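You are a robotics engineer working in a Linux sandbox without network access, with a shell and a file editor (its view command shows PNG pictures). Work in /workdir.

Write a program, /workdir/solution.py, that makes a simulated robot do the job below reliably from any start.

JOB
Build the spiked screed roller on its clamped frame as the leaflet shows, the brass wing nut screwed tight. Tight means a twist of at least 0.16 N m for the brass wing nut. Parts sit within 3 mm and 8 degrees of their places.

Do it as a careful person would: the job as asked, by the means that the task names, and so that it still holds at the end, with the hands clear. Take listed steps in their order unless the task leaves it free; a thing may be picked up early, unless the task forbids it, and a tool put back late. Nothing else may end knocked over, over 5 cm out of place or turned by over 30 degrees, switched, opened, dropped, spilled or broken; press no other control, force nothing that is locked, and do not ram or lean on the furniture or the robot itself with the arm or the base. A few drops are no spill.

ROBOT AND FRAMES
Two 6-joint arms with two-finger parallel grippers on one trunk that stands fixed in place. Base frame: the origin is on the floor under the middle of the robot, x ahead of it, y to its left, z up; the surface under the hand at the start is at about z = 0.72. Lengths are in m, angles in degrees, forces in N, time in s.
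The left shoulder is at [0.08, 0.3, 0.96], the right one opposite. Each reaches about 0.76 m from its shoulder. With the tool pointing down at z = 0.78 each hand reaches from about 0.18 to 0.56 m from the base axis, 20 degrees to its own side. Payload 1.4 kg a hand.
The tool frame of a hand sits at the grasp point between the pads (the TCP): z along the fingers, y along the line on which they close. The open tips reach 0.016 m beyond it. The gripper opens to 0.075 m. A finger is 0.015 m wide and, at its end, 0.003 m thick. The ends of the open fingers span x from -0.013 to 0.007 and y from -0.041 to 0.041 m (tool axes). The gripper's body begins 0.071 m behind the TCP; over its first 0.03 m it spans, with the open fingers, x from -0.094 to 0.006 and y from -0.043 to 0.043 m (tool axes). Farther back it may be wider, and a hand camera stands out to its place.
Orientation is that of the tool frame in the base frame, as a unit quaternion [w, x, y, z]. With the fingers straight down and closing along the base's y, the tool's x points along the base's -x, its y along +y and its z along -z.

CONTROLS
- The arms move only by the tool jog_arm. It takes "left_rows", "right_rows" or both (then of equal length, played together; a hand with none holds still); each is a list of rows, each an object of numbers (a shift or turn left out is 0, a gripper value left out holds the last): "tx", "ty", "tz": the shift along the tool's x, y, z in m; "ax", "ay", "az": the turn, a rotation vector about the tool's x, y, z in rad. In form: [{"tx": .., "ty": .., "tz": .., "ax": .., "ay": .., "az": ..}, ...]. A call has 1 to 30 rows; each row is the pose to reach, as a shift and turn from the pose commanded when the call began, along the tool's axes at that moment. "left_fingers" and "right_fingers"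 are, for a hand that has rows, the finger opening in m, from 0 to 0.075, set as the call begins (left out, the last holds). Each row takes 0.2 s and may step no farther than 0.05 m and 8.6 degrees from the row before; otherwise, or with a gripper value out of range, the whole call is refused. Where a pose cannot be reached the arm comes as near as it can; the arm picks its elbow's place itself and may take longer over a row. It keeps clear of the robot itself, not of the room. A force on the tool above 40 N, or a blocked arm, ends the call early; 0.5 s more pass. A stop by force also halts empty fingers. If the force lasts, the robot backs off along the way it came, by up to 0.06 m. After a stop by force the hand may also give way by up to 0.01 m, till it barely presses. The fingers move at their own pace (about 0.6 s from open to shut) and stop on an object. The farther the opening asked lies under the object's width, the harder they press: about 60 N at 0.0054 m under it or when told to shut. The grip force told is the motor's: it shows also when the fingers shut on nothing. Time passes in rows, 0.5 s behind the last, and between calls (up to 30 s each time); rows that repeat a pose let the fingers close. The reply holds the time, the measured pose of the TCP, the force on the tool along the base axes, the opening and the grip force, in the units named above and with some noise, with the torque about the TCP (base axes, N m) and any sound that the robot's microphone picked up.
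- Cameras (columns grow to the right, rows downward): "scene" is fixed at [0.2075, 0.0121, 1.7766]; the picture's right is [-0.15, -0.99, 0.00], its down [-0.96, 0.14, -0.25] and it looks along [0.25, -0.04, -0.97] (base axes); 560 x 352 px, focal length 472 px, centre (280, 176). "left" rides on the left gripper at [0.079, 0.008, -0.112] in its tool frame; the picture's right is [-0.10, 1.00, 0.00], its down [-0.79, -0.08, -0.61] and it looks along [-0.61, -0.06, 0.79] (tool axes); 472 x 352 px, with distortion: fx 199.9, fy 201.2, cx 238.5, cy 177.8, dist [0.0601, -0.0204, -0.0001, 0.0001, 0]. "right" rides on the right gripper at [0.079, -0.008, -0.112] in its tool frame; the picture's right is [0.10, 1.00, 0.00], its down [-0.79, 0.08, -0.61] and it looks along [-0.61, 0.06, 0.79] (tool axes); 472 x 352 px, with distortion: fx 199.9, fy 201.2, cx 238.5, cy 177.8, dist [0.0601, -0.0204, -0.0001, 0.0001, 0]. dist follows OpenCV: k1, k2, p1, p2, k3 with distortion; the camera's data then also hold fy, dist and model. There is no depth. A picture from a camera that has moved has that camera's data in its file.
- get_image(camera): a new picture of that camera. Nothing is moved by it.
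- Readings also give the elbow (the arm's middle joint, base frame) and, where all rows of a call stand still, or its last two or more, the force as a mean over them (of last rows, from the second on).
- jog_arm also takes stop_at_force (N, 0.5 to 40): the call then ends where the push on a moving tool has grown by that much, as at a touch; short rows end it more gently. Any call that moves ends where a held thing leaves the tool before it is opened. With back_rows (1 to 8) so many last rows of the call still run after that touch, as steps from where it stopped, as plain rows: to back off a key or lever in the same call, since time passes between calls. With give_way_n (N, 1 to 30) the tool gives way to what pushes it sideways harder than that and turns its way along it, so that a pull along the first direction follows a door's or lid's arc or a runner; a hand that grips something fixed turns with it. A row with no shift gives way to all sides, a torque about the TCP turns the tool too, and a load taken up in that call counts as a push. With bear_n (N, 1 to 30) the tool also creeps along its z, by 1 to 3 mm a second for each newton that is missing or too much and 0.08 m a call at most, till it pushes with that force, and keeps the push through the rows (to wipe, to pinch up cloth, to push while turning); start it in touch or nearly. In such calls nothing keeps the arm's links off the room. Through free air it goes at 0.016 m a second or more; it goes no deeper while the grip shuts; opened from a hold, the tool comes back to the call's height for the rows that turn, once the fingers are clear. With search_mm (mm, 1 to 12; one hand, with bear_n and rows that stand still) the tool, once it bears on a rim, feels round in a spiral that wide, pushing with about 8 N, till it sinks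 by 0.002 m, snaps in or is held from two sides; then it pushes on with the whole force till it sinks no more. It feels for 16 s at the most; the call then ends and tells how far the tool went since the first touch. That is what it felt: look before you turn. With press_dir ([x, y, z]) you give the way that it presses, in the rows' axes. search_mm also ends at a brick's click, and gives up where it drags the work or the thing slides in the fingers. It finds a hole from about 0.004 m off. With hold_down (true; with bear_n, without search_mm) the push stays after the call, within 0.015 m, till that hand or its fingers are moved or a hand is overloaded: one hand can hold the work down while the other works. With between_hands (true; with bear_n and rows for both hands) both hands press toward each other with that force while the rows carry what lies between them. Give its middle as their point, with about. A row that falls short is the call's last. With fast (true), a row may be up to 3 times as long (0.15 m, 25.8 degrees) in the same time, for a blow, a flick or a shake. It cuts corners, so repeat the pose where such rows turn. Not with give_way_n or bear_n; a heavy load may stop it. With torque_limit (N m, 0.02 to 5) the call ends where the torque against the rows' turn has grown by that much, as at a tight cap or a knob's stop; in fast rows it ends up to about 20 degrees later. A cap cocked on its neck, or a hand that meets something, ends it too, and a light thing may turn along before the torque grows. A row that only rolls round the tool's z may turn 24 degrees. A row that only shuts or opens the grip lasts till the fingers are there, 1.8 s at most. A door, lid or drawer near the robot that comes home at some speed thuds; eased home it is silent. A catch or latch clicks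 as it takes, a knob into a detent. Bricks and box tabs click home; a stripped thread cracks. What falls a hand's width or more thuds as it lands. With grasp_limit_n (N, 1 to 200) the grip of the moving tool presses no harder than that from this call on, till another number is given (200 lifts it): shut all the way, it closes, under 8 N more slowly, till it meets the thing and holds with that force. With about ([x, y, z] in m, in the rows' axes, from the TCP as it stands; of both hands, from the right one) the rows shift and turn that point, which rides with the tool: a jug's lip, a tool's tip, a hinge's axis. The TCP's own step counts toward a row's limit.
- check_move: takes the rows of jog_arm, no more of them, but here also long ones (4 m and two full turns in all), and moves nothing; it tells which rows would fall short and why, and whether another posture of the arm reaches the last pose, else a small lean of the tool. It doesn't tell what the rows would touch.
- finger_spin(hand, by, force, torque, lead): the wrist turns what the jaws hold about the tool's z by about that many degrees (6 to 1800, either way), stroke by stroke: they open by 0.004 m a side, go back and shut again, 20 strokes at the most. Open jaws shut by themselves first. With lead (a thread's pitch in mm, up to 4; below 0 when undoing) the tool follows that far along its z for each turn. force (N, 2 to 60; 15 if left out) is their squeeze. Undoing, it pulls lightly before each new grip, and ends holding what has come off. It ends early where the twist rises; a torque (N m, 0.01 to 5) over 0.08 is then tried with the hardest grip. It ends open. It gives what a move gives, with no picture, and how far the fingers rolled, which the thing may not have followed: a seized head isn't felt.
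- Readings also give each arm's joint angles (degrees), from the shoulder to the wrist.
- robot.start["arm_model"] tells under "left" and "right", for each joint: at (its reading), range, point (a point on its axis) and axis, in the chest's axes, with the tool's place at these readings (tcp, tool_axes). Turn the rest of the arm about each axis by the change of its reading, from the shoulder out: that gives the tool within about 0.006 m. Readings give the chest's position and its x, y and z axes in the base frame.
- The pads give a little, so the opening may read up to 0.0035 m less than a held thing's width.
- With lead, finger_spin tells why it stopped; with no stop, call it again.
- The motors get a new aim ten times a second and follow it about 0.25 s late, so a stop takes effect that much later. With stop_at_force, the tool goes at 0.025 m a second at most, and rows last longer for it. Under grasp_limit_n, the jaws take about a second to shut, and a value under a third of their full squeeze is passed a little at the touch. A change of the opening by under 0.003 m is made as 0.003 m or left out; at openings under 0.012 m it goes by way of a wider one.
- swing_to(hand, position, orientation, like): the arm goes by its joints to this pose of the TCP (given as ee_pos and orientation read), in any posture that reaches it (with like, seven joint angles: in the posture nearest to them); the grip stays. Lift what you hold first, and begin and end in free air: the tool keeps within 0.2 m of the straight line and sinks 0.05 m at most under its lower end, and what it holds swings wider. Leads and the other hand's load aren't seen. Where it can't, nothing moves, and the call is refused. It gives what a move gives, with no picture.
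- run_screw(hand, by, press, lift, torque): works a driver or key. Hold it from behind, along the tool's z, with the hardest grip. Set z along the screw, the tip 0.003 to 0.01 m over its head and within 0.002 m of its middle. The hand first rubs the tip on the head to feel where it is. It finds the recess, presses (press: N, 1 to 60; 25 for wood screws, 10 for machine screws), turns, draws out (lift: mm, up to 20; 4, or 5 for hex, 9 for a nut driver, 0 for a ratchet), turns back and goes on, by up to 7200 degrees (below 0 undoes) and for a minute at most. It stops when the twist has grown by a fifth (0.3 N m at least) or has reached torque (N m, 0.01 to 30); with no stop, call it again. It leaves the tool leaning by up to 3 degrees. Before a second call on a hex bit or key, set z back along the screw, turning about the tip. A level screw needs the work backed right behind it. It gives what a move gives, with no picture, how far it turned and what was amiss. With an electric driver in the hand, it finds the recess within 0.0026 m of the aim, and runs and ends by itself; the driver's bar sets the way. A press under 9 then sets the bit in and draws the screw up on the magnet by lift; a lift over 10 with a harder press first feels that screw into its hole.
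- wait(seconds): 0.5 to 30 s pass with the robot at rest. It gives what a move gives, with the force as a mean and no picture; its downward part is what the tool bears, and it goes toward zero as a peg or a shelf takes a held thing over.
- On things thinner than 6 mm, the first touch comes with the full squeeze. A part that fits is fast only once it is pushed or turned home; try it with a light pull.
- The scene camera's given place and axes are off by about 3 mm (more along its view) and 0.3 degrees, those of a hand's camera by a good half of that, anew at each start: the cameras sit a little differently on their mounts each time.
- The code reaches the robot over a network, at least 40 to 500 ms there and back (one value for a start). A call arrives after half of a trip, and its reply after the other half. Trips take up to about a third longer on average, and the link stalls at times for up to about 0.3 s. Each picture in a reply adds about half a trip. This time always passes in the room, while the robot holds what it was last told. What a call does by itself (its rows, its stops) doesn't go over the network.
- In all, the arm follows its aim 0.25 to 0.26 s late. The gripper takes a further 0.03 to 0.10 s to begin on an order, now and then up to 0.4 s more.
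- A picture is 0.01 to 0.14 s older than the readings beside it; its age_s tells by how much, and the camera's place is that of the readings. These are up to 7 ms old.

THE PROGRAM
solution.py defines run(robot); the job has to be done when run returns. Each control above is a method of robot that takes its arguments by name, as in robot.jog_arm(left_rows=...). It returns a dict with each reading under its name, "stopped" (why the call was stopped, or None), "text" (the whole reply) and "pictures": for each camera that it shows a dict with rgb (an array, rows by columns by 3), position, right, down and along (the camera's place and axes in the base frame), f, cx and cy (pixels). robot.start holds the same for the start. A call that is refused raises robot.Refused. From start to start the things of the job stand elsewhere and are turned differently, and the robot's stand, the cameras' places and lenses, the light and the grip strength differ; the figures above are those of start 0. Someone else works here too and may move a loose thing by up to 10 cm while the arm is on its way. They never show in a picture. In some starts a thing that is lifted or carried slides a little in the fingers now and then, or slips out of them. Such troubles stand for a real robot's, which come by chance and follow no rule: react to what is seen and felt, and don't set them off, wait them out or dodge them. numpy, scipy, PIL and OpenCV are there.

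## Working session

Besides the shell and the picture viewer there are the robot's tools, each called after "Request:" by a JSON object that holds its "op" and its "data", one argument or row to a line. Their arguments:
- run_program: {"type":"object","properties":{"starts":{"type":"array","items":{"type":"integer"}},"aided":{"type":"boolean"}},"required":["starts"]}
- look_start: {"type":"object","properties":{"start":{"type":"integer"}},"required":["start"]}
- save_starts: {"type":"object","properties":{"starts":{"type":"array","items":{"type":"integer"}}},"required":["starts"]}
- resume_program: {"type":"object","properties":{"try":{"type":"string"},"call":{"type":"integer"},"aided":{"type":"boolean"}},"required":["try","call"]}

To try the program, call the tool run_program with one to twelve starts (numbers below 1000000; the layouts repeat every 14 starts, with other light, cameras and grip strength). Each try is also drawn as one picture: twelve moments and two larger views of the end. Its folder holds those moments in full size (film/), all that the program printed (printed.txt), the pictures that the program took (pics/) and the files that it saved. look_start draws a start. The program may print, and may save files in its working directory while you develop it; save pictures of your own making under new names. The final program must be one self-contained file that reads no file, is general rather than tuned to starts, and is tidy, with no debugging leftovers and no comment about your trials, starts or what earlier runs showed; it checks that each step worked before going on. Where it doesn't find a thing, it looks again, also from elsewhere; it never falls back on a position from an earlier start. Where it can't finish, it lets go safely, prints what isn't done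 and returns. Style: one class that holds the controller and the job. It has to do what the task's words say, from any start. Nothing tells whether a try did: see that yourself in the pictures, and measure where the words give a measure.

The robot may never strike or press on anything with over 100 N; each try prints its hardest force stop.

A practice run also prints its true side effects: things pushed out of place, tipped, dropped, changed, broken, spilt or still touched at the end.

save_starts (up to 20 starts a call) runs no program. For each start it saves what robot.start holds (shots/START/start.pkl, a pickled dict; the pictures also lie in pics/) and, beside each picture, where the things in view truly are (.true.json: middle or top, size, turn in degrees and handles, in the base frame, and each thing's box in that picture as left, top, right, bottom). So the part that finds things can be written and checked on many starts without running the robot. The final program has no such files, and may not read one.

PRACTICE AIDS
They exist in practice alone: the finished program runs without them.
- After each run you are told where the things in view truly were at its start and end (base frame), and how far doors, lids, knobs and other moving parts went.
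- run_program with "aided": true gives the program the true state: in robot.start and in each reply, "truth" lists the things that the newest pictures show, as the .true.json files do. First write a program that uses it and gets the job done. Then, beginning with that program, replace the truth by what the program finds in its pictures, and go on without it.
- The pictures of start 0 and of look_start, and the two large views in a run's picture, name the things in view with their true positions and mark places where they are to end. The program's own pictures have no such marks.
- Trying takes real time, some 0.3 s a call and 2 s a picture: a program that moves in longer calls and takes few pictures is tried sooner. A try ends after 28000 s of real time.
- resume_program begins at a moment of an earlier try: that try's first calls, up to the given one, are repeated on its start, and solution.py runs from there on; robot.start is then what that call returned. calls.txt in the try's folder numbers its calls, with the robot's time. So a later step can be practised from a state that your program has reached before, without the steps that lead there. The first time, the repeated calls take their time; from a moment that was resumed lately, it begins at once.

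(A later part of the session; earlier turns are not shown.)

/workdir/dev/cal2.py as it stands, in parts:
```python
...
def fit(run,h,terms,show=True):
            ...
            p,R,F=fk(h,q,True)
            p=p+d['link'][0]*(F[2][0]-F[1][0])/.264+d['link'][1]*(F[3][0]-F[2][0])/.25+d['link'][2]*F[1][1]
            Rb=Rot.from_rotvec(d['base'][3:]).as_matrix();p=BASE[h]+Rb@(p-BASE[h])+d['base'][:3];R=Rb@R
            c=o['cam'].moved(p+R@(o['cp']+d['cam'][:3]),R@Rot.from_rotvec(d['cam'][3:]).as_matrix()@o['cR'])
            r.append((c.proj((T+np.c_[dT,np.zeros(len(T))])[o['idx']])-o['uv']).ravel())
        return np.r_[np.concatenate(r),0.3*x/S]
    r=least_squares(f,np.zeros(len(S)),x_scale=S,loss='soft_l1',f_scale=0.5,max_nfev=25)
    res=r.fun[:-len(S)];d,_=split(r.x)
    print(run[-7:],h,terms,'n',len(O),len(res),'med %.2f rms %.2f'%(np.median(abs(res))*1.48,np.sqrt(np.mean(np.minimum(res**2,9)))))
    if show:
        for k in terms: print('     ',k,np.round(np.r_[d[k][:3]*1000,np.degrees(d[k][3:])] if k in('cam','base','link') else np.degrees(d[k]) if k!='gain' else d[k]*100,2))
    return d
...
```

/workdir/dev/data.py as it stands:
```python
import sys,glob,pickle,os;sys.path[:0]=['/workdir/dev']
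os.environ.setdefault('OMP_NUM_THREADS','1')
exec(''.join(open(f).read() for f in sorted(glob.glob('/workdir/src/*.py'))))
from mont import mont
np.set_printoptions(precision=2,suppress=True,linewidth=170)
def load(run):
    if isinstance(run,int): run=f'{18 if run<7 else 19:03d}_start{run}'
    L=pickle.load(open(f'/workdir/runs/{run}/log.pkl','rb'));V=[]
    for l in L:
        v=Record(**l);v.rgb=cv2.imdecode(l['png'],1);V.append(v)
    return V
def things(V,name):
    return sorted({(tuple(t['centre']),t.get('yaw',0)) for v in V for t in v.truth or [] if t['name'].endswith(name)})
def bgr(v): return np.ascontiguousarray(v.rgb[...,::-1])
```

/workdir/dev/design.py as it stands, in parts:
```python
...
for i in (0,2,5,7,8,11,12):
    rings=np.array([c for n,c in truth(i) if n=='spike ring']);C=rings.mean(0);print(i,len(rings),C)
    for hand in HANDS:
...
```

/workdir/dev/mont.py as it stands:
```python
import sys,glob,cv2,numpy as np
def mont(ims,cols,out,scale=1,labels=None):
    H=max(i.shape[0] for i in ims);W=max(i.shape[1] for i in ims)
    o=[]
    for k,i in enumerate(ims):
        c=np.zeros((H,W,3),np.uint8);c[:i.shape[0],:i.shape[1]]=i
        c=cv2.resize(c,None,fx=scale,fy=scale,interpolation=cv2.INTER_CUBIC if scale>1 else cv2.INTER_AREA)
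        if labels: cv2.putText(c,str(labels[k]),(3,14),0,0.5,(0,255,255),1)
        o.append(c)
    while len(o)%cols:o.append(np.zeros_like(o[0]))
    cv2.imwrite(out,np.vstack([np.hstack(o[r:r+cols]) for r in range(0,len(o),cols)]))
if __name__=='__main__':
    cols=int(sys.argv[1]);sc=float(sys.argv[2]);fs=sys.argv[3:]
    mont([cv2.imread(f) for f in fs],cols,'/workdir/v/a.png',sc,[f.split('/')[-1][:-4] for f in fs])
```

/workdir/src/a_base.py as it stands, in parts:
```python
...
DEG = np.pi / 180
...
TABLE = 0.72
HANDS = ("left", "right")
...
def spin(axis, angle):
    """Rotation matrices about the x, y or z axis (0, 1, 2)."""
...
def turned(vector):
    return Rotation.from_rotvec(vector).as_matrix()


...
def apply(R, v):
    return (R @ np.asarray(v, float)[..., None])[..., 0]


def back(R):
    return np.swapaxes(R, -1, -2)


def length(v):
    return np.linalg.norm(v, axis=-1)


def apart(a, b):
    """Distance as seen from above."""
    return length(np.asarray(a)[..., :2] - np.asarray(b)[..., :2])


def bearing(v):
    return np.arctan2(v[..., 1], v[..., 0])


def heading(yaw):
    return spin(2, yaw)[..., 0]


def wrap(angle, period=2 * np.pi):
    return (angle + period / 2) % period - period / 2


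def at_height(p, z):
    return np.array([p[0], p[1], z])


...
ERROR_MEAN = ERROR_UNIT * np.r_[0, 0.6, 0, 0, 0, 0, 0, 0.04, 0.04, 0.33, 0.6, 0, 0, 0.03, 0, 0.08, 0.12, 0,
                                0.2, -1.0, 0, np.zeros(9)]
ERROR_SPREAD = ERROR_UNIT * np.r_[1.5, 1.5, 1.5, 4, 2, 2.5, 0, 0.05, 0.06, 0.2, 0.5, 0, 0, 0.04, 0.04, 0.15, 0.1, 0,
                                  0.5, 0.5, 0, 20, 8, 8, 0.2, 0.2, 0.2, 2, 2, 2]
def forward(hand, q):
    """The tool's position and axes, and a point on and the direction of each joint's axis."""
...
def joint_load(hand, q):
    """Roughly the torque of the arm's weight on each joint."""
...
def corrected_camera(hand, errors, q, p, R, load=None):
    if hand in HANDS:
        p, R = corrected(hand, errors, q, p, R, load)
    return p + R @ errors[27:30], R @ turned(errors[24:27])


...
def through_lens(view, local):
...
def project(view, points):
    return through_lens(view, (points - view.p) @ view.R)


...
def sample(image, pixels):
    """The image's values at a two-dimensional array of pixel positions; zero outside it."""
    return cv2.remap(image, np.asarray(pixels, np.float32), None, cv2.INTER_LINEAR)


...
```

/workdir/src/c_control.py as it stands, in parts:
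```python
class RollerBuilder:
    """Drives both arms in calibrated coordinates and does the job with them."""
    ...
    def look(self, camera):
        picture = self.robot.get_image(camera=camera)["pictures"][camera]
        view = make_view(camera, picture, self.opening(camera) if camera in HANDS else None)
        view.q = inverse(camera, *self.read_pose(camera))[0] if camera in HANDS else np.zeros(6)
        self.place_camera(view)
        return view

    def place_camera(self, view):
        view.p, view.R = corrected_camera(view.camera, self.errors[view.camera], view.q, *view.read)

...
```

View /workdir/v/a.png

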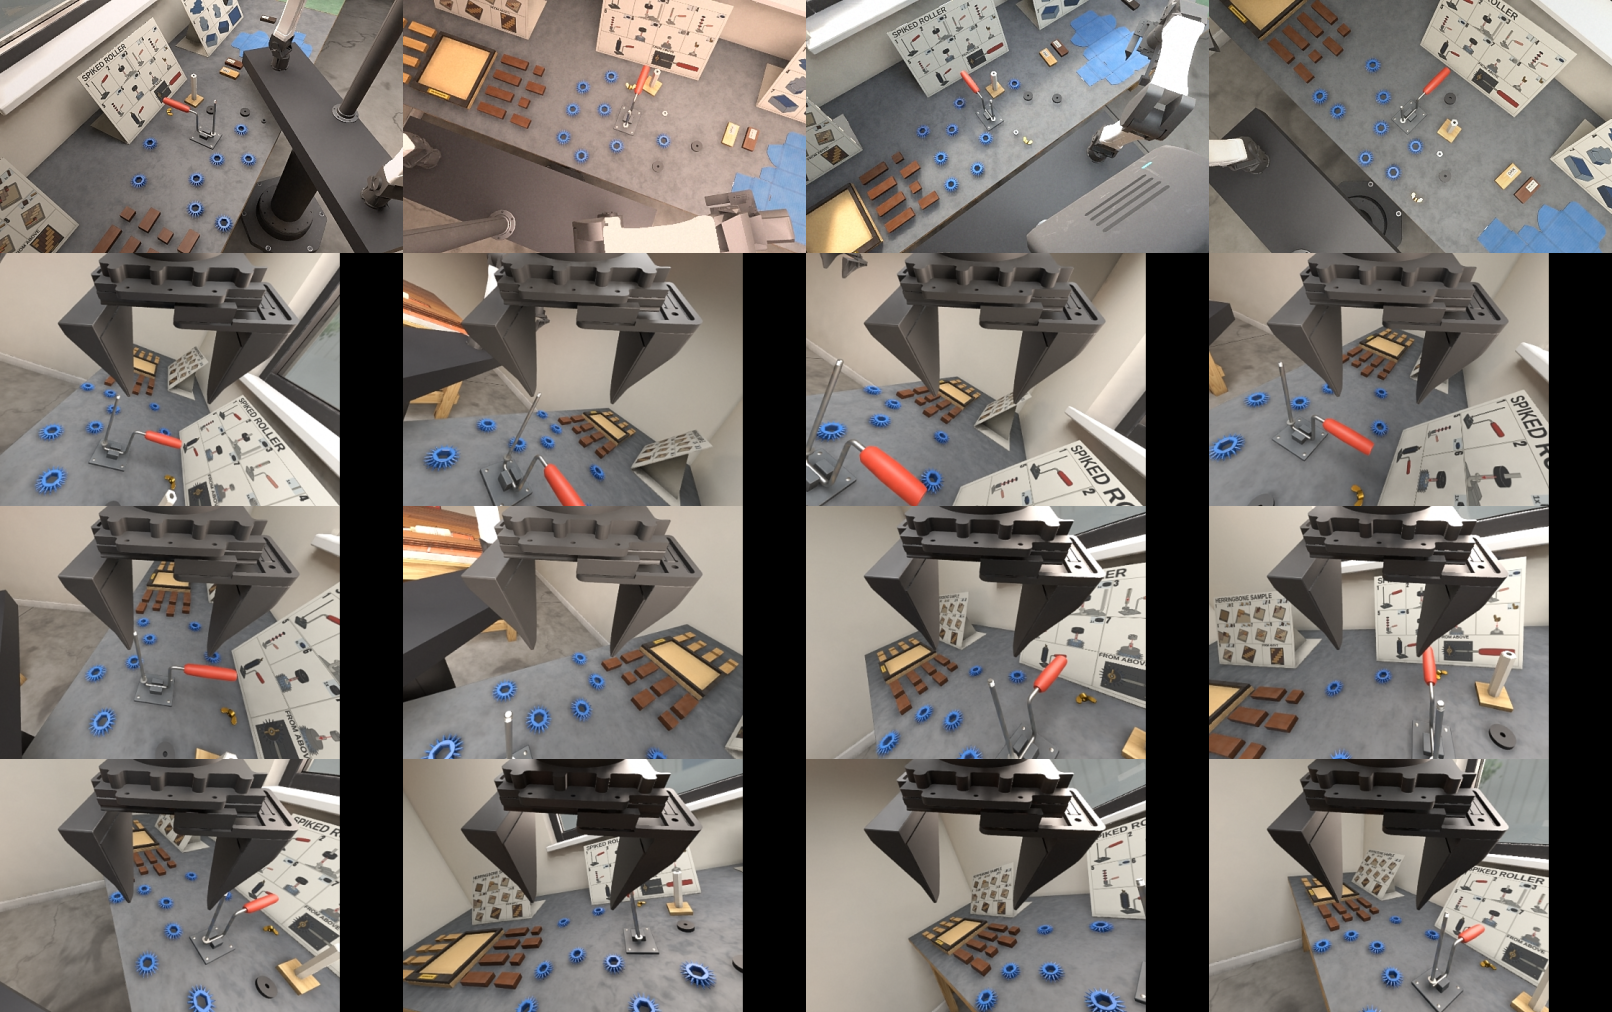

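```bash
cd /workdir; cat > src/b_shapes.py <<'EOF'


# ---------------------------------------------------------------- shapes

def circle(radius, z, count=28, start=0.0, span=None):
    angles = start + (np.arange(count) * 2 * np.pi / count if span is None else np.linspace(0, span, count))
    return radius * heading(angles) + z * Z


def cylinder(radius, bottom, top, count=28, start=0.0):
    return np.vstack([circle(radius, z, count, start) for z in (bottom, top)])


def hexagon(across_flats, z):
    return circle(across_flats / np.sqrt(3), z, 6, 30 * DEG)


def box(xs, ys, zs):
    return np.array(list(itertools.product(xs, ys, zs)), float)


def lying(piece, z):
    """A piece made along z, laid along x at the height z."""
    return piece[:, [2, 0, 1]] + z * Z


def ring_pieces():
    wedge = np.vstack([circle(0.018, z, 6, -30 * DEG, 60 * DEG) for z in (0, 0.016)]
                      + [hexagon(across, z)[[0, 5]] for across, z in
                         ((0.0232, 0), (0.0208, 0.002), (0.0208, 0.014), (0.0232, 0.016))])
    spike = np.vstack([circle(0.002, 0.017, 6), circle(0.0006, 0.029, 6)])
    return ([wedge @ spin(2, a).T for a in np.arange(6) * 60 * DEG]
            + [lying(spike, z) @ spin(2, a).T for z in (0.004, 0.012) for a in np.arange(18) * 20 * DEG])


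def washer(radius, height):
    return [[cylinder(radius, 0, height)], [circle(radius, height)], [circle(0.0045, height, 16)]]


def nut_pieces():
    edge = ((0.007, 0.001), (0.0142, 0.0062), (0.0192, 0.0138), (0.0196, 0.0178), (0.0158, 0.0212), (0.0106, 0.018),
            (0.007, 0.009))
    wing = np.array([(x, y, z) for x, z in edge for y in (-0.0015, 0.0015)])
    return [cylinder(0.008, 0, 0.010), wing, wing * [-1, 1, 1]]


def finger(opening, side):
    corners = ((-0.012, 0.003, 0.016), (0.005, 0.003, 0.016), (-0.055, 0.016, -0.02), (-0.095, 0.028, -0.045),
               (-0.1, 0.028, -0.062), (0.005, 0.028, -0.062))
    return np.array([(x, side * (opening / 2 + y), z) for x, thick, z in corners for y in (0, thick)])


# A shape is a list of groups of convex pieces; the outline of each group shows in a picture.
# A part's origin is the middle of its foot. The frame's is on the table under the axle, with x toward the handle.
AXLE_TIP, AXLE_SHOULDER, CORE_LENGTH, BLOCK_HEIGHT = 0.215, 0.042, 0.128, 0.014
SHAPES = {
    "ring": [ring_pieces()],
    "disc": washer(0.02, 0.012),
    "collar": washer(0.009, 0.010),
    "core": [[np.vstack([hexagon(0.02, 0), hexagon(0.02, CORE_LENGTH)])], [hexagon(0.02, CORE_LENGTH)],
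             [circle(0.0045, CORE_LENGTH, 16)]],
    "nut": [nut_pieces()],
    "frame": [[box((-0.02, 0.08), (-0.04, 0.04), (0.006,))], [cylinder(0.004, AXLE_SHOULDER, AXLE_TIP, 16)],
              [cylinder(0.004, 0.04, 0.1, 16) + 0.068 * X], [lying(cylinder(0.013, 0.1, 0.21, 16), 0.114)]],
}


# ---------------------------------------------------------------- fitting shapes to pictures

def blueness(rgb):
    level = np.log(rgb.astype(np.float32) + 10)
    return level[..., 2] - level[..., 0]


def edge_field(rgb, blur, blue, zoom=1):
    """At each pixel a vector for the edge there, of length 0 to 1.

    Edges of blue point away from the blue. Other edges have no sign, so their angle is doubled.
    """
    image = blueness(rgb) if blue else np.log(rgb.astype(np.float32) + 25)
    image = cv2.GaussianBlur(cv2.resize(image, None, fx=zoom, fy=zoom, interpolation=cv2.INTER_CUBIC), (0, 0), blur * zoom)
    scale = zoom * np.hypot(blur, 0.8) / 8
    gx, gy = cv2.Sobel(image, -1, 1, 0, scale=scale), cv2.Sobel(image, -1, 0, 1, scale=scale)
    if blue:
        return -np.dstack([gx, gy]) / (np.hypot(gx, gy) + 0.15)[..., None]
    size = np.sqrt((gx * gx + gy * gy).mean(-1))
    return np.dstack([(gx * gx - gy * gy).mean(-1), 2 * (gx * gy).mean(-1)]) / (size * (size + 0.07) + 1e-6)[..., None]


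def paint(mask, pixels):
    cv2.fillConvexPoly(mask, cv2.convexHull(np.round(pixels * 16).astype(np.int32)), 1, cv2.LINE_8, 4)


def clear_pixels(view):
    """1 where the picture is not covered by its own gripper."""
    covered = np.zeros(view.rgb.shape[:2], np.uint8)
    if view.camera in HANDS:
        p, R = forward(view.camera, view.q)[:2]
        for piece in (finger(view.opening, 1), finger(view.opening, -1), box((-0.1, 0.006), (-0.06, 0.06), (-0.05, -0.1))):
            paint(covered, through_lens(view, (piece @ R.T + p - view.read[0]) @ view.read[1]))
    covered[[0, -1]] = covered[:, [0, -1]] = 1
    return 1 - cv2.dilate(covered, np.ones((7, 7), np.uint8)).astype(np.float32)


def outline(view, shape, p, R, most=260):
    """Points of the shape that lie on its outlines in this view, and the outward direction at each."""
    points, normals = [], []
    for group in shape:
        images = [project(view, piece @ R.T + p).clip(-300, 900) for piece in group]
        hulls = [cv2.convexHull(image.astype(np.float32), returnPoints=False)[:, 0] for image in images]
        a, b = (np.vstack([piece[np.roll(hull, k)] for piece, hull in zip(group, hulls)]) for k in (0, -1))
        ends = np.cumsum(length(project(view, a @ R.T + p) - project(view, b @ R.T + p)).clip(1e-6, 600))
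        share = np.interp(np.arange(0.5, ends[-1]), np.r_[0, ends], np.arange(len(ends) + 1))
        edge = share.astype(int)
        on = a[edge] + (share - edge)[:, None] * (b - a)[edge]
        pixels = project(view, on @ R.T + p)
        along = project(view, (on + 0.01 * (b - a)[edge]) @ R.T + p) - pixels
        outward = along[:, ::-1] * [1, -1] / (length(along)[:, None] + 1e-12)
        keep = np.ones(len(on), bool)
        if len(group) > 1 and len(on):
            corner = np.vstack(images).min(0) - 2
            union = np.zeros(((np.vstack(images).max(0) - corner + 2) * 4).astype(int)[::-1], np.uint8)
            for image in images:
                paint(union, (image - corner) * 4)
            keep = sample(union, (pixels + 0.5 * outward - corner)[None] * 4)[0] == 0
        points.append(on[keep])
        normals.append(outward[keep])
    points, normals = np.vstack(points), np.vstack(normals)
    chosen = np.linspace(0, len(points) - 1, min(most, len(points))).astype(int)
    return points[chosen], normals[chosen]


def matcher(view, shape, p, R, blur, reach):
    """For poses near (p, R), a function that tells how well the shape's outline lies on the picture's edges.

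    Also gives the share of the outline that is in sight.
    """
    points, normals = outline(view, shape, p, R)
    pixels = project(view, points @ R.T + p)
    seen = sample(view.clear, pixels[None])[0] > 0.5 if len(points) else np.zeros(1, bool)
    if seen.sum() < 8:
        return None, 0.0
    points, normals, pixels = points[seen], normals[seen], pixels[seen]
    margin = 3 * blur + 3 + reach * view.focal[0] / length(p - view.p)
    low, high = (pixels.min(0) - margin).clip(0).astype(int), (pixels.max(0) + margin).astype(int)
    blue = shape is SHAPES["ring"]
    field = edge_field(view.rgb[low[1]:high[1], low[0]:high[0]], blur, blue, 2)
    angles = bearing(normals) * (1 if blue else 2)
    wanted = heading(angles)[:, :2].ravel() / len(points)

    def match(ps, Rs):
        local = points @ back(view.R.T @ Rs) + ((ps - view.p) @ view.R)[:, None]
        return sample(field, (through_lens(view, local) - low) * 2 + 0.5).reshape(len(ps), -1) @ wanted

    return match, seen.mean()


def freedom(shifts, turns=()):
    """The ways in which a fit may change a pose; each vector is as long as the change that is to be expected."""
    return np.array([np.r_[v, 0, 0, 0] for v in shifts] + [np.r_[0, 0, 0, v] for v in turns])


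def fit(views, shape, p, R, ways, blurs=(1.3, 0.5), stiffness=0.003):
    """The pose near (p, R) at which the shape best fits the views, with a score from 0 to 1."""
    chance = np.random.default_rng(0)
    mean, scatter = np.zeros(len(ways)), np.eye(len(ways))
    best = Record(p=p, R=R, score=0.0, seen=0.0)
    reach = 2.5 * length(ways[:, :3]).max() + 0.06 * length(ways[:, 3:]).max()
    for blur in blurs:
        matchers = [m for m in (matcher(view, shape, best.p, best.R, blur, reach) for view in views) if m[0]]
        if not matchers:
            break
        weights = np.array([seen for _, seen in matchers])
        for _ in range(5):
            trials = mean + chance.standard_normal((40 * len(ways), len(ways))) @ np.linalg.cholesky(scatter).T
            trials[0] = mean
            changes = trials @ ways
            ps, Rs = p + changes[:, :3], turned(changes[:, 3:]) @ R
            scores = weights @ [match(ps, Rs) for match, _ in matchers] / weights.sum()
            leaders = trials[np.argsort(stiffness * (trials ** 2).sum(1) - scores)[:5 * len(ways)]]
            mean, scatter = leaders.mean(0), 0.1 * scatter + 1.2 * np.atleast_2d(np.cov(leaders.T))
        change = mean @ ways
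        best = Record(p=p + change[:3], R=turned(change[3:]) @ R, score=scores.max(), seen=weights.max())
        scatter = 4 * scatter + 0.01 * np.eye(len(ways))
    return best
EOF
python - <<'EOF'
import re
s=open('/workdir/src/c_control.py').read()
s=s.replace("        self.place_camera(view)\n        return view","        view.clear = clear_pixels(view)\n        self.place_camera(view)\n        return view")
open('/workdir/src/c_control.py','w').write(s)
s=open('/workdir/dev/data.py').read()
s=s.replace("V.append(v)","v.clear=clear_pixels(v);V.append(v)")
s+='''def draw(v,items,centre=None,size=60,zoom=5,flip=True):
    c=project(v,items[0][1] if centre is None else centre);x0,y0=int(c[0])-size//2,int(c[1])-size//2
    im=cv2.warpAffine(bgr(v),np.array([[zoom,0,-zoom*x0+(zoom-1)/2],[0,zoom,-zoom*y0+(zoom-1)/2]],float),(size*zoom,size*zoom),flags=cv2.INTER_CUBIC)
    for shape,p,R in items:
        pts,n=outline(v,shape,p,R);uv=project(v,pts@R.T+p)
        if not len(uv): continue
        for u,ok in zip(uv,sample(v.clear,uv[None])[0]): cv2.circle(im,tuple(np.round((u-[x0,y0])*zoom+(zoom-1)/2).astype(int).tolist()),0 if zoom<4 else 1,(0,255,0) if ok>.5 else (0,0,255),-1)
    return np.ascontiguousarray(im[::-1,::-1]) if flip and v.camera!='scene' else im
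'''
open('/workdir/dev/data.py','w').write(s)
EOF
python - <<'EOF'
exec(open('/workdir/dev/data.py').read())
import time
V=load(0);ims=[]
for v in (V[5],V[19]):
    im=bgr(v).copy();im[(v.clear==0)]//=2;im[(v.clear==0),2]+=60;ims.append(im[::-1,::-1])
v=V[0];o=[]
for c,y in things(V,'ring')[:3]:
    t=time.time();f=fit([v],SHAPES['ring'],at_height(c,TABLE)+[.002,-.002,0],spin(2,y*DEG),freedom([.003*X,.003*Y],[6*DEG*Z]));print(time.time()-t,(f.p-c)*1000,f.score,bearing(f.R[:,0])/DEG-y)
    ims.append(draw(v,[(SHAPES['ring'],f.p,f.R)],size=44,zoom=8))
mont(ims,3,'v/a.png')
EOF
```

```text
0.03142857551574707 [-0.25 -4.75 -8.  ] 0.1826588405683494 -0.3014381455929538
0.03133726119995117 [-0.03 -5.37 -8.  ] 0.21717598951958633 -0.6455595614809297
0.028316259384155273 [-1.04 -4.52 -8.  ] 0.19564861472916045 0.17579057802597298
```

View /workdir/v/a.png

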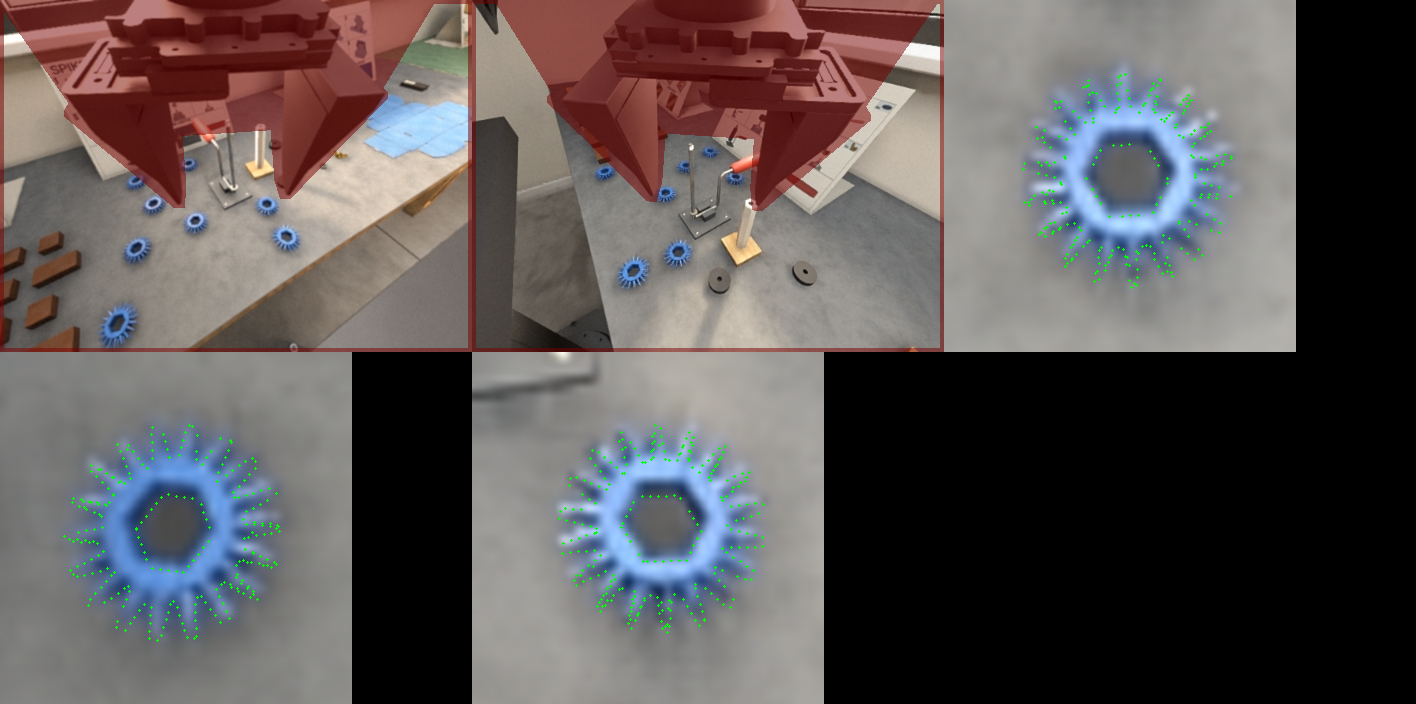

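```bash
cd /workdir; sed -i 's/box((-0.1, 0.006), (-0.06, 0.06), (-0.05, -0.1))/box((-0.1, 0.006), (-0.05, 0.05), (-0.06, -0.09))/' src/b_shapes.py
cat > src/b_spots.py <<'EOF'


# ---------------------------------------------------------------- finding things on the table

CELL = 0.002
GRID = np.dstack(np.meshgrid(np.arange(0.04, 0.86, CELL), np.arange(-0.7, 0.7, CELL), [0.0], indexing="ij")).astype(np.float32)


def from_above(view, z):
    """The picture laid onto the level z as a map, and how finely it shows each cell (0: not at all)."""
    local = ((GRID + z * Z - view.p) @ view.R).astype(np.float32)
    pixels = through_lens(view, local)
    distance = length(local)
    fineness = view.focal[0] / distance * np.sqrt(max(view.p[2] - z, 0) / distance) / 500
    return sample(view.rgb, pixels), sample(view.clear, pixels) * (local[..., 2] > 0.4 * distance) * np.minimum(fineness, 1.5)


def band(inner, outer):
    """A filter that takes the mean over a circular band, and the direction of each of its cells."""
    offsets = np.dstack(np.meshgrid(*[np.arange(-int(outer / CELL) - 1, int(outer / CELL) + 2) * CELL] * 2, indexing="ij"))
    kernel = np.clip(np.minimum(length(offsets) - inner, outer - length(offsets)) / CELL + 0.5, 0, 1)
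    return (kernel / kernel.sum()).astype(np.float32), bearing(offsets).astype(np.float32)


def standing_out(image, size):
    """What rises above its surroundings and is smaller than `size`."""
    return cv2.morphologyEx(image, cv2.MORPH_TOPHAT, np.ones((int(size / CELL) | 1,) * 2, np.uint8))


def roundness(rgb, radius):
    """How well the edges around each cell follow a circle."""
    kernel, angles = band(radius - CELL / 2, radius + CELL / 2)
    field = edge_field(rgb, 0.6, False)
    return cv2.filter2D(field[..., 1], -1, kernel * np.sin(2 * angles)) - cv2.filter2D(field[..., 0], -1, kernel * np.cos(2 * angles))


def ring_cue(rgb):
    return cv2.filter2D(standing_out(cv2.blur(blueness(rgb), (3, 3)), 0.08).clip(0, 0.8), -1, band(0.008, 0.024)[0])


def nut_cue(rgb):
    level = np.log(rgb.astype(np.float32) + 10)
    brass = np.minimum(level[..., 0], level[..., 1] + 0.2) - level[..., 2]
    return cv2.filter2D(standing_out(brass, 0.024).clip(0, 0.8), -1, band(-1, 0.017)[0])


def handle_cue(rgb):
    level = np.log(rgb.astype(np.float32) + 10)
    return (level[..., 0] - level[..., 1] - 0.15).clip(0, 0.5)


# For each kind: the height above the table at which it shows best, and how it shows.
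CUES = {
    "ring": (0.010, ring_cue),
    "disc": (0.012, lambda rgb: roundness(rgb, 0.02) + 0.5 * roundness(rgb, 0.0045)),
    "collar": (0.010, lambda rgb: roundness(rgb, 0.009) + 0.5 * roundness(rgb, 0.0045)),
    "core": (BLOCK_HEIGHT + CORE_LENGTH, lambda rgb: roundness(rgb, 0.0105) + roundness(rgb, 0.0045)),
    "nut": (0.008, nut_cue),
    "frame": (0.114, handle_cue),
}


def evidence(views, kind):
    """A map of how strongly the views agree that a thing of this kind is at each cell."""
    height, cue = CUES[kind]
    total, weights = 0, 0.3
    for view in views:
        rgb, weight = from_above(view, TABLE + height)
        weight = cv2.erode(weight, np.ones((9, 9), np.uint8)) ** 2
        total, weights = total + weight * cue(rgb), weights + weight
    return total / weights


def peaks(field, most, least):
    """The table positions of a map's highest summits."""
    summits = (field >= cv2.dilate(field, np.ones((15, 15), np.uint8))) & (field > least)
    return GRID[summits][np.argsort(-field[summits])[:most]] + TABLE * Z


def nearest_views(views, p, most):
    """The views that show the place p most finely."""
    def fineness(view):
        around = project(view, p + circle(0.015, 0.008, 6))
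        in_front = (p - view.p) @ view.R[:, 2] > 0.4 * length(p - view.p)
        return in_front * sample(view.clear, around[None]).mean() ** 2 * view.focal[0] / length(p - view.p)
    ranked = sorted(((fineness(view), i) for i, view in enumerate(views)), reverse=True)
    return [views[i] for value, i in ranked[:most] if value > 150]


def fit_turning(views, shape, p, turns, spread, tries=3):
    """Fits a shape whose turn about the vertical is unknown, starting from the most promising of these axes."""
    starts = []
    for R in turns:
        matchers = [m for m, _ in (matcher(view, shape, p, R, 0.9, 2 * spread) for view in views) if m]
        ps = p + spread * box(np.linspace(-1.5, 1.5, 7), np.linspace(-1.5, 1.5, 7), (0,))
        scores = sum((match(ps, np.broadcast_to(R, (len(ps), 3, 3))) for match in matchers), np.zeros(len(ps)))
        starts.append((scores.max(), ps[scores.argmax()], R))
    starts.sort(key=lambda start: -start[0])
    ways = freedom([0.5 * spread * X, 0.5 * spread * Y], [5 * DEG * Z])
    return max((fit(views, shape, p, R, ways, (0.9, 0.5)) for _, p, R in starts[:tries]), key=lambda found: found.score)


RING_TURNS = spin(2, np.arange(0, 60, 6) * DEG)


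# ---------------------------------------------------------------- calibration

def adjust(errors, marks, sightings, softness):
    """Bundle adjustment: the errors and landmarks that best explain the sightings (view, landmark, pixel)."""
    spreads = {camera: ERROR_SPREAD if camera in HANDS else np.r_[np.zeros(24), [0.3 * DEG] * 3, 0.003, 0.003, 0.005]
               for camera in errors}
    means = {camera: ERROR_MEAN * (camera in HANDS) for camera in errors}
    sets = {}
    for camera in errors:
        own = [s for s in sightings if s[0].camera == camera]
        if own:
            views, indices, pixels = zip(*own)
            q = np.array([view.q for view in views])
            sets[camera] = Record(lens=views[0], q=q, indices=list(indices), pixels=np.array(pixels),
                                  p=np.array([view.read[0] for view in views]), R=np.array([view.read[1] for view in views]),
                                  load=joint_load(camera, q) if camera in HANDS else None)

    def unpack(x):
        found = {camera: means[camera] + spreads[camera] * e for camera, e in zip(errors, x[:90].reshape(3, 30))}
        return found, marks + np.c_[x[90:].reshape(-1, 2) * 0.02, np.zeros(len(marks))]

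    def residuals(x):
        found, points = unpack(x)
        out = [x]
        for camera, s in sets.items():
            p, R = corrected_camera(camera, found[camera], s.q, s.p, s.R, s.load)
            miss = (through_lens(s.lens, apply(back(R), points[s.indices] - p)) - s.pixels) / softness
            size = (miss ** 2).sum(-1, keepdims=True) / 4 + 1e-9
            out.append((miss * np.sqrt(np.log1p(size) / size)).ravel())
        return np.concatenate(out)

    start = [(errors[camera] - means[camera]) / np.maximum(spreads[camera], 1e-9) for camera in errors]
    return unpack(least_squares(residuals, np.r_[np.ravel(start), np.zeros(2 * len(marks))], ftol=1e-4, max_nfev=15).x)


def sighting(view, shape, p, R, spread):
    """Where a known thing's origin shows in one view, or None if it does not show well."""
    ray = (p - view.p) / length(p - view.p)
    across = np.cross(ray, view.R[:, 1])
    across *= spread / length(across)
    found = fit([view], shape, p, R, freedom([across, np.cross(ray, across)]))
    return project(view, found.p) if found.seen > 0.85 and found.score > 0.1 else None
EOF
cat >> src/c_control.py <<'EOF'

    def recalibrate(self, marks, sightings, softness):
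        self.errors, marks = adjust(self.errors, marks, sightings, softness)
        for view in self.views:
            self.place_camera(view)
        return marks

    def calibrate(self, marks):
        """Finds the arms' errors from where the rings show in the survey; `marks` are the rings' rough places."""
        middle = 0.010 * Z
        blobs = [(view, project(view, peaks(evidence([view], "ring"), 12, 0.08) + middle)) for view in self.views]
        marks = marks + middle
        for gate in (30, 14, 6):
            sightings = []
            for view, pixels in blobs:
                gaps = length(project(view, marks)[:, None] - pixels)
                sightings += [(view, i, pixels[gaps[i].argmin()]) for i in range(len(marks))
                              if len(pixels) and gaps[i].min() < gate and gaps[:, gaps[i].argmin()].argmin() == i]
            marks = self.recalibrate(marks, sightings, gate / 10)
        rings = [fit_turning(nearest_views(self.views, p, 3), SHAPES["ring"], p, RING_TURNS, 0.002)
                 for p in peaks(evidence(self.views, "ring"), 8, 0.15)]
        sightings = [(view, i, sighting(view, SHAPES["ring"], ring.p, ring.R, 0.002)) for i, ring in enumerate(rings)
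                     for view in nearest_views(self.views, ring.p, 24)]
        self.sightings = [s for s in sightings if s[2] is not None]
        self.marks = self.recalibrate(np.array([ring.p for ring in rings]), self.sightings, 0.3)
        return rings
EOF
cat >> dev/data.py <<'EOF'
def offline(V):
    b=RollerBuilder.__new__(RollerBuilder);b.errors={"left": ERROR_MEAN.copy(), "right": ERROR_MEAN.copy(), "scene": np.zeros(30)};b.views=list(V)
    for v in V: b.place_camera(v)
    return b
def calibrated(i):
    V=load(i);b=offline(V);b.errors,b.marks=pickle.load(open(f'/tmp/cal{i}.pkl','rb'))[:2]
    for v in V: b.place_camera(v)
    return b,V
EOF
cat > dev/t_cal.py <<'EOF'
exec(open('/workdir/dev/data.py').read())
import time
for i in map(int,sys.argv[1:]):
    V=load(i);b=offline(V);t=time.time();T=things(V,'spike ring');TP=np.array([c for c,y in T])
    m=peaks(evidence(V[:1],'ring'),8,0.15);n0=(apart(m[:,None],TP).min(1)<.012).sum()
    rings=b.calibrate(m)
    j=apart(b.marks[:,None],TP).argmin(1);d=(b.marks-TP[j])[:,:2]*1000
    res={c:np.array([length(project(v,b.marks[k])-u) for v,k,u in b.sightings if v.camera==c]) for c in b.errors}
    print(i,'%.0fs scene %d/%d'%(time.time()-t,n0,len(m)),len(rings),'shift',d.mean(0),'rms %.2f'%d.std(0).mean(),' '.join('%s n%d %.2f/%.2f'%(c[0],len(r),np.median(r),np.percentile(r,90)) for c,r in res.items() if len(r)),'yaw',np.array([wrap(bearing(r.R[:,0])-T[k][1]*DEG,60*DEG)/DEG for r,k in zip(rings,j)]).round(0),flush=True)
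    pickle.dump((b.errors,b.marks,[(V.index(v),k,u) for v,k,u in [] ],[([id(x) for x in V].index(id(v)),k,u) for v,k,u in b.sightings],TP[j]),open(f'/tmp/cal{i}.pkl','wb'))
EOF
(python dev/t_cal.py 0 1 2 3 4 5 6 > /tmp/o1 2>&1 &  python dev/t_cal.py 7 8 9 10 11 12 13 > /tmp/o2 2>&1; wait); cat /tmp/o1 /tmp/o2
```

```text
0 9s scene 5/8 8 shift [27.66 57.64] rms 62.31 l n42 0.35/0.68 r n61 0.23/0.55 s n5 0.18/0.25 yaw [  0.   0.  19. -25.  20. -24.  20. -20.]
1 8s scene 4/8 8 shift [ 8.6 41.1] rms 41.75 l n42 0.27/0.84 r n62 0.35/0.84 s n6 0.09/0.13 yaw [-20. -21.   1.   0.   9. -22.  20. -21.]
2 8s scene 5/8 8 shift [ 2.58 21.39] rms 33.34 l n48 0.32/0.76 r n86 0.22/0.52 s n7 0.11/0.24 yaw [-20.  20.   1. -19.  20.  20.  11.  19.]
3 9s scene 2/8 8 shift [16.27 42.94] rms 56.67 l n47 0.29/0.63 r n59 0.35/0.87 s n5 0.17/0.26 yaw [  1.  20.   1.  30.   7.  20. -19. -17.]
4 9s scene 5/8 8 shift [-0.13 -1.87] rms 0.91 l n65 0.33/0.73 r n79 0.28/0.57 s n8 0.12/0.43 yaw [-24.   1. -20.  20.   1. -19. -20.  -1.]
5 8s scene 5/8 8 shift [-2.21  4.52] rms 1.25 l n70 0.30/0.56 r n79 0.27/0.58 s n8 0.21/0.30 yaw [  1.  21. -20.   1.  21.   1. -19.  21.]
6 7s scene 5/8 8 shift [-3.97 38.22] rms 42.15 l n44 0.22/0.61 r n81 0.28/0.74 s n6 0.24/0.39 yaw [ -0.  20. -20.  20. -17.  30. -20.  20.]
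7 9s scene 5/8 8 shift [24.93 43.13] rms 60.74 l n49 0.35/0.79 r n74 0.25/0.62 s n6 0.17/0.23 yaw [-20.  -1.  20. -20.  20. -20.  21.  -1.]
8 8s scene 3/8 8 shift [-9.39 80.89] rms 65.27 l n50 0.27/0.52 r n33 0.27/0.71 s n5 0.11/0.19 yaw [ -1.  23. -10. -20.  22.  20.   0.  -1.]
9 8s scene 5/8 8 shift [-0.38 -0.34] rms 1.01 l n49 0.24/0.49 r n89 0.29/0.65 s n8 0.18/0.33 yaw [-20. -19.   2.  20. -19.  19.   1.  -0.]
10 8s scene 5/8 8 shift [ 0.66 -0.24] rms 0.96 l n69 0.33/0.57 r n82 0.28/0.54 s n8 0.19/0.38 yaw [ 20.   1. -20.  20. -20.   0.  19. -19.]
11 8s scene 2/8 8 shift [ 0.22 42.68] rms 53.08 l n45 0.35/0.80 r n71 0.33/0.69 s n5 0.16/0.32 yaw [  2.  21. -19.   1. -20. -25.  15.   1.]
12 8s scene 7/8 8 shift [ 7.47 19.79] rms 34.46 l n68 0.29/0.73 r n77 0.32/0.67 s n7 0.19/0.35 yaw [ 20. -20. -20. -19. -20.   0. -20. -14.]
13 7s scene 4/8 8 shift [-5.62 42.6 ] rms 46.95 l n57 0.27/0.54 r n77 0.23/0.51 s n6 0.07/0.26 yaw [-18.  21.  20.  21.  -6. -20.  -7.   0.]
```

```bash
cd /workdir; python - <<'EOF'
s=open('src/b_spots.py').read()
s=s.replace('''    return sample(view.rgb, pixels), sample(view.clear, pixels) * (local[..., 2] > 0.4 * distance) * np.minimum(fineness, 1.5)
''','''    return sample(view.rgb, pixels), sample(view.clear, pixels) * (local[..., 2] > 0.4 * distance) * np.minimum(fineness, 1.5)


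def above_usual(image, rgb):
    """How far a colour measure exceeds its usual value, which is that of the bare table."""
    return (image - np.median(image[rgb[..., 1] > 0][::17])).clip(0) * (rgb[..., 1] > 0)
''')
s=s.replace("standing_out(cv2.blur(blueness(rgb), (3, 3)), 0.08)","standing_out(cv2.blur(above_usual(blueness(rgb) - 0.0, rgb), (3, 3)), 0.08)").replace(" - 0.0, rgb",", rgb")
s=s.replace("standing_out(brass, 0.024)","standing_out(above_usual(brass, rgb), 0.024)")
s=s.replace("""        weight = cv2.erode(weight, np.ones((9, 9), np.uint8)) ** 2
        total, weights = total + weight * cue(rgb), weights + weight""","""        if weight.any():
            weight = cv2.erode(weight, np.ones((9, 9), np.uint8)) ** 2
            total, weights = total + weight * cue(rgb), weights + weight""").replace("total, weights = 0, 0.3","total, weights = np.zeros(GRID.shape[:2], np.float32), 0.3")
open('src/b_spots.py','w').write(s)
EOF
cat > /tmp/t.py <<'EOF'
exec(open('/workdir/dev/data.py').read())
for i in range(14):
    V=load(i);b=offline(V);TP=np.array([c for c,y in things(V,'spike ring')])
    E=evidence(V[:1],'ring');m=peaks(E,12,0.02);o=[]
    for p in m:
        f=fit_turning(V[:1],SHAPES['ring'],p,RING_TURNS[:4],0.003,1)
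        o.append(('%.2f/%.2f' if apart(p,TP).min()<.012 else '(%.2f/%.2f)')%(E[int(round((p[0]-.04)/CELL)),int(round((p[1]+.7)/CELL))],f.score))
    print(i,' '.join(o))
EOF
python /tmp/t.py
```

```text
0 0.46/0.21 0.45/0.22 0.45/0.21 0.45/0.21 0.42/0.20 0.41/0.22 0.36/0.20 0.33/0.18 (0.30/0.07) (0.27/0.03) (0.25/0.05) (0.16/0.02)
1 0.40/0.22 0.39/0.19 0.38/0.18 0.37/0.20 0.33/0.20 0.32/0.21 0.30/0.17 0.27/0.15 (0.25/0.07) (0.20/0.10) (0.19/0.09) (0.05/0.06)
2 0.37/0.22 0.36/0.20 0.36/0.21 0.34/0.21 0.34/0.18 0.30/0.16 0.25/0.14 0.23/0.13 (0.21/0.05) (0.19/0.05) (0.11/0.02) (0.11/0.04)
3 0.33/0.20 0.31/0.18 0.30/0.19 0.29/0.15 0.27/0.18 0.26/0.15 0.24/0.18 0.22/0.13 (0.18/0.05) (0.17/0.06) (0.17/0.07) (0.07/0.04)
4 0.44/0.23 0.44/0.24 0.43/0.23 0.43/0.21 0.41/0.22 0.38/0.21 0.36/0.19 0.31/0.18 (0.29/0.05) (0.26/0.05) (0.24/0.04) (0.23/0.06)
5 0.39/0.24 0.38/0.20 0.37/0.20 0.37/0.21 0.36/0.19 0.31/0.14 0.30/0.17 0.25/0.13 (0.22/0.06) (0.20/0.04) (0.17/0.06) (0.07/0.05)
6 0.44/0.23 0.43/0.23 0.42/0.23 0.41/0.19 0.41/0.22 0.40/0.19 0.40/0.25 0.36/0.18 (0.28/0.06) (0.26/0.05) (0.22/0.06) (0.16/0.09)
7 0.46/0.24 0.45/0.22 0.44/0.21 0.43/0.22 0.43/0.22 0.39/0.23 (0.38/0.06) 0.38/0.19 (0.37/0.04) 0.29/0.19 (0.20/0.05) (0.09/0.02)
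8 0.38/0.17 0.37/0.20 0.37/0.20 0.35/0.17 0.34/0.19 0.33/0.19 0.30/0.17 0.28/0.19 (0.27/0.05) (0.04/0.01) (0.03/0.02) (0.03/0.03)
9 0.45/0.24 0.45/0.24 0.45/0.22 0.43/0.22 (0.40/0.02) 0.39/0.20 (0.37/0.01) 0.37/0.19 (0.37/0.04) (0.37/0.06) 0.36/0.15 0.32/0.13
10 0.45/0.24 0.45/0.22 0.44/0.23 0.43/0.26 0.42/0.23 0.36/0.20 0.34/0.23 0.32/0.17 (0.29/0.06) (0.27/0.04) (0.22/0.05) (0.12/0.05)
11 0.33/0.22 0.30/0.19 0.30/0.18 0.29/0.18 0.26/0.17 0.26/0.16 (0.23/0.05) 0.22/0.16 (0.17/0.05) (0.17/0.06) 0.16/0.12 (0.06/0.08)
12 0.40/0.18 0.39/0.23 0.38/0.20 0.38/0.17 0.37/0.21 0.36/0.19 0.36/0.15 0.33/0.18 (0.09/0.10) (0.08/0.03) (0.03/-0.01) (0.02/0.08)
13 0.44/0.23 0.42/0.21 0.41/0.19 0.40/0.17 0.39/0.19 0.39/0.18 0.35/0.17 0.28/0.12 (0.27/0.06) (0.06/0.04) (0.05/0.02) (0.05/0.03)
```

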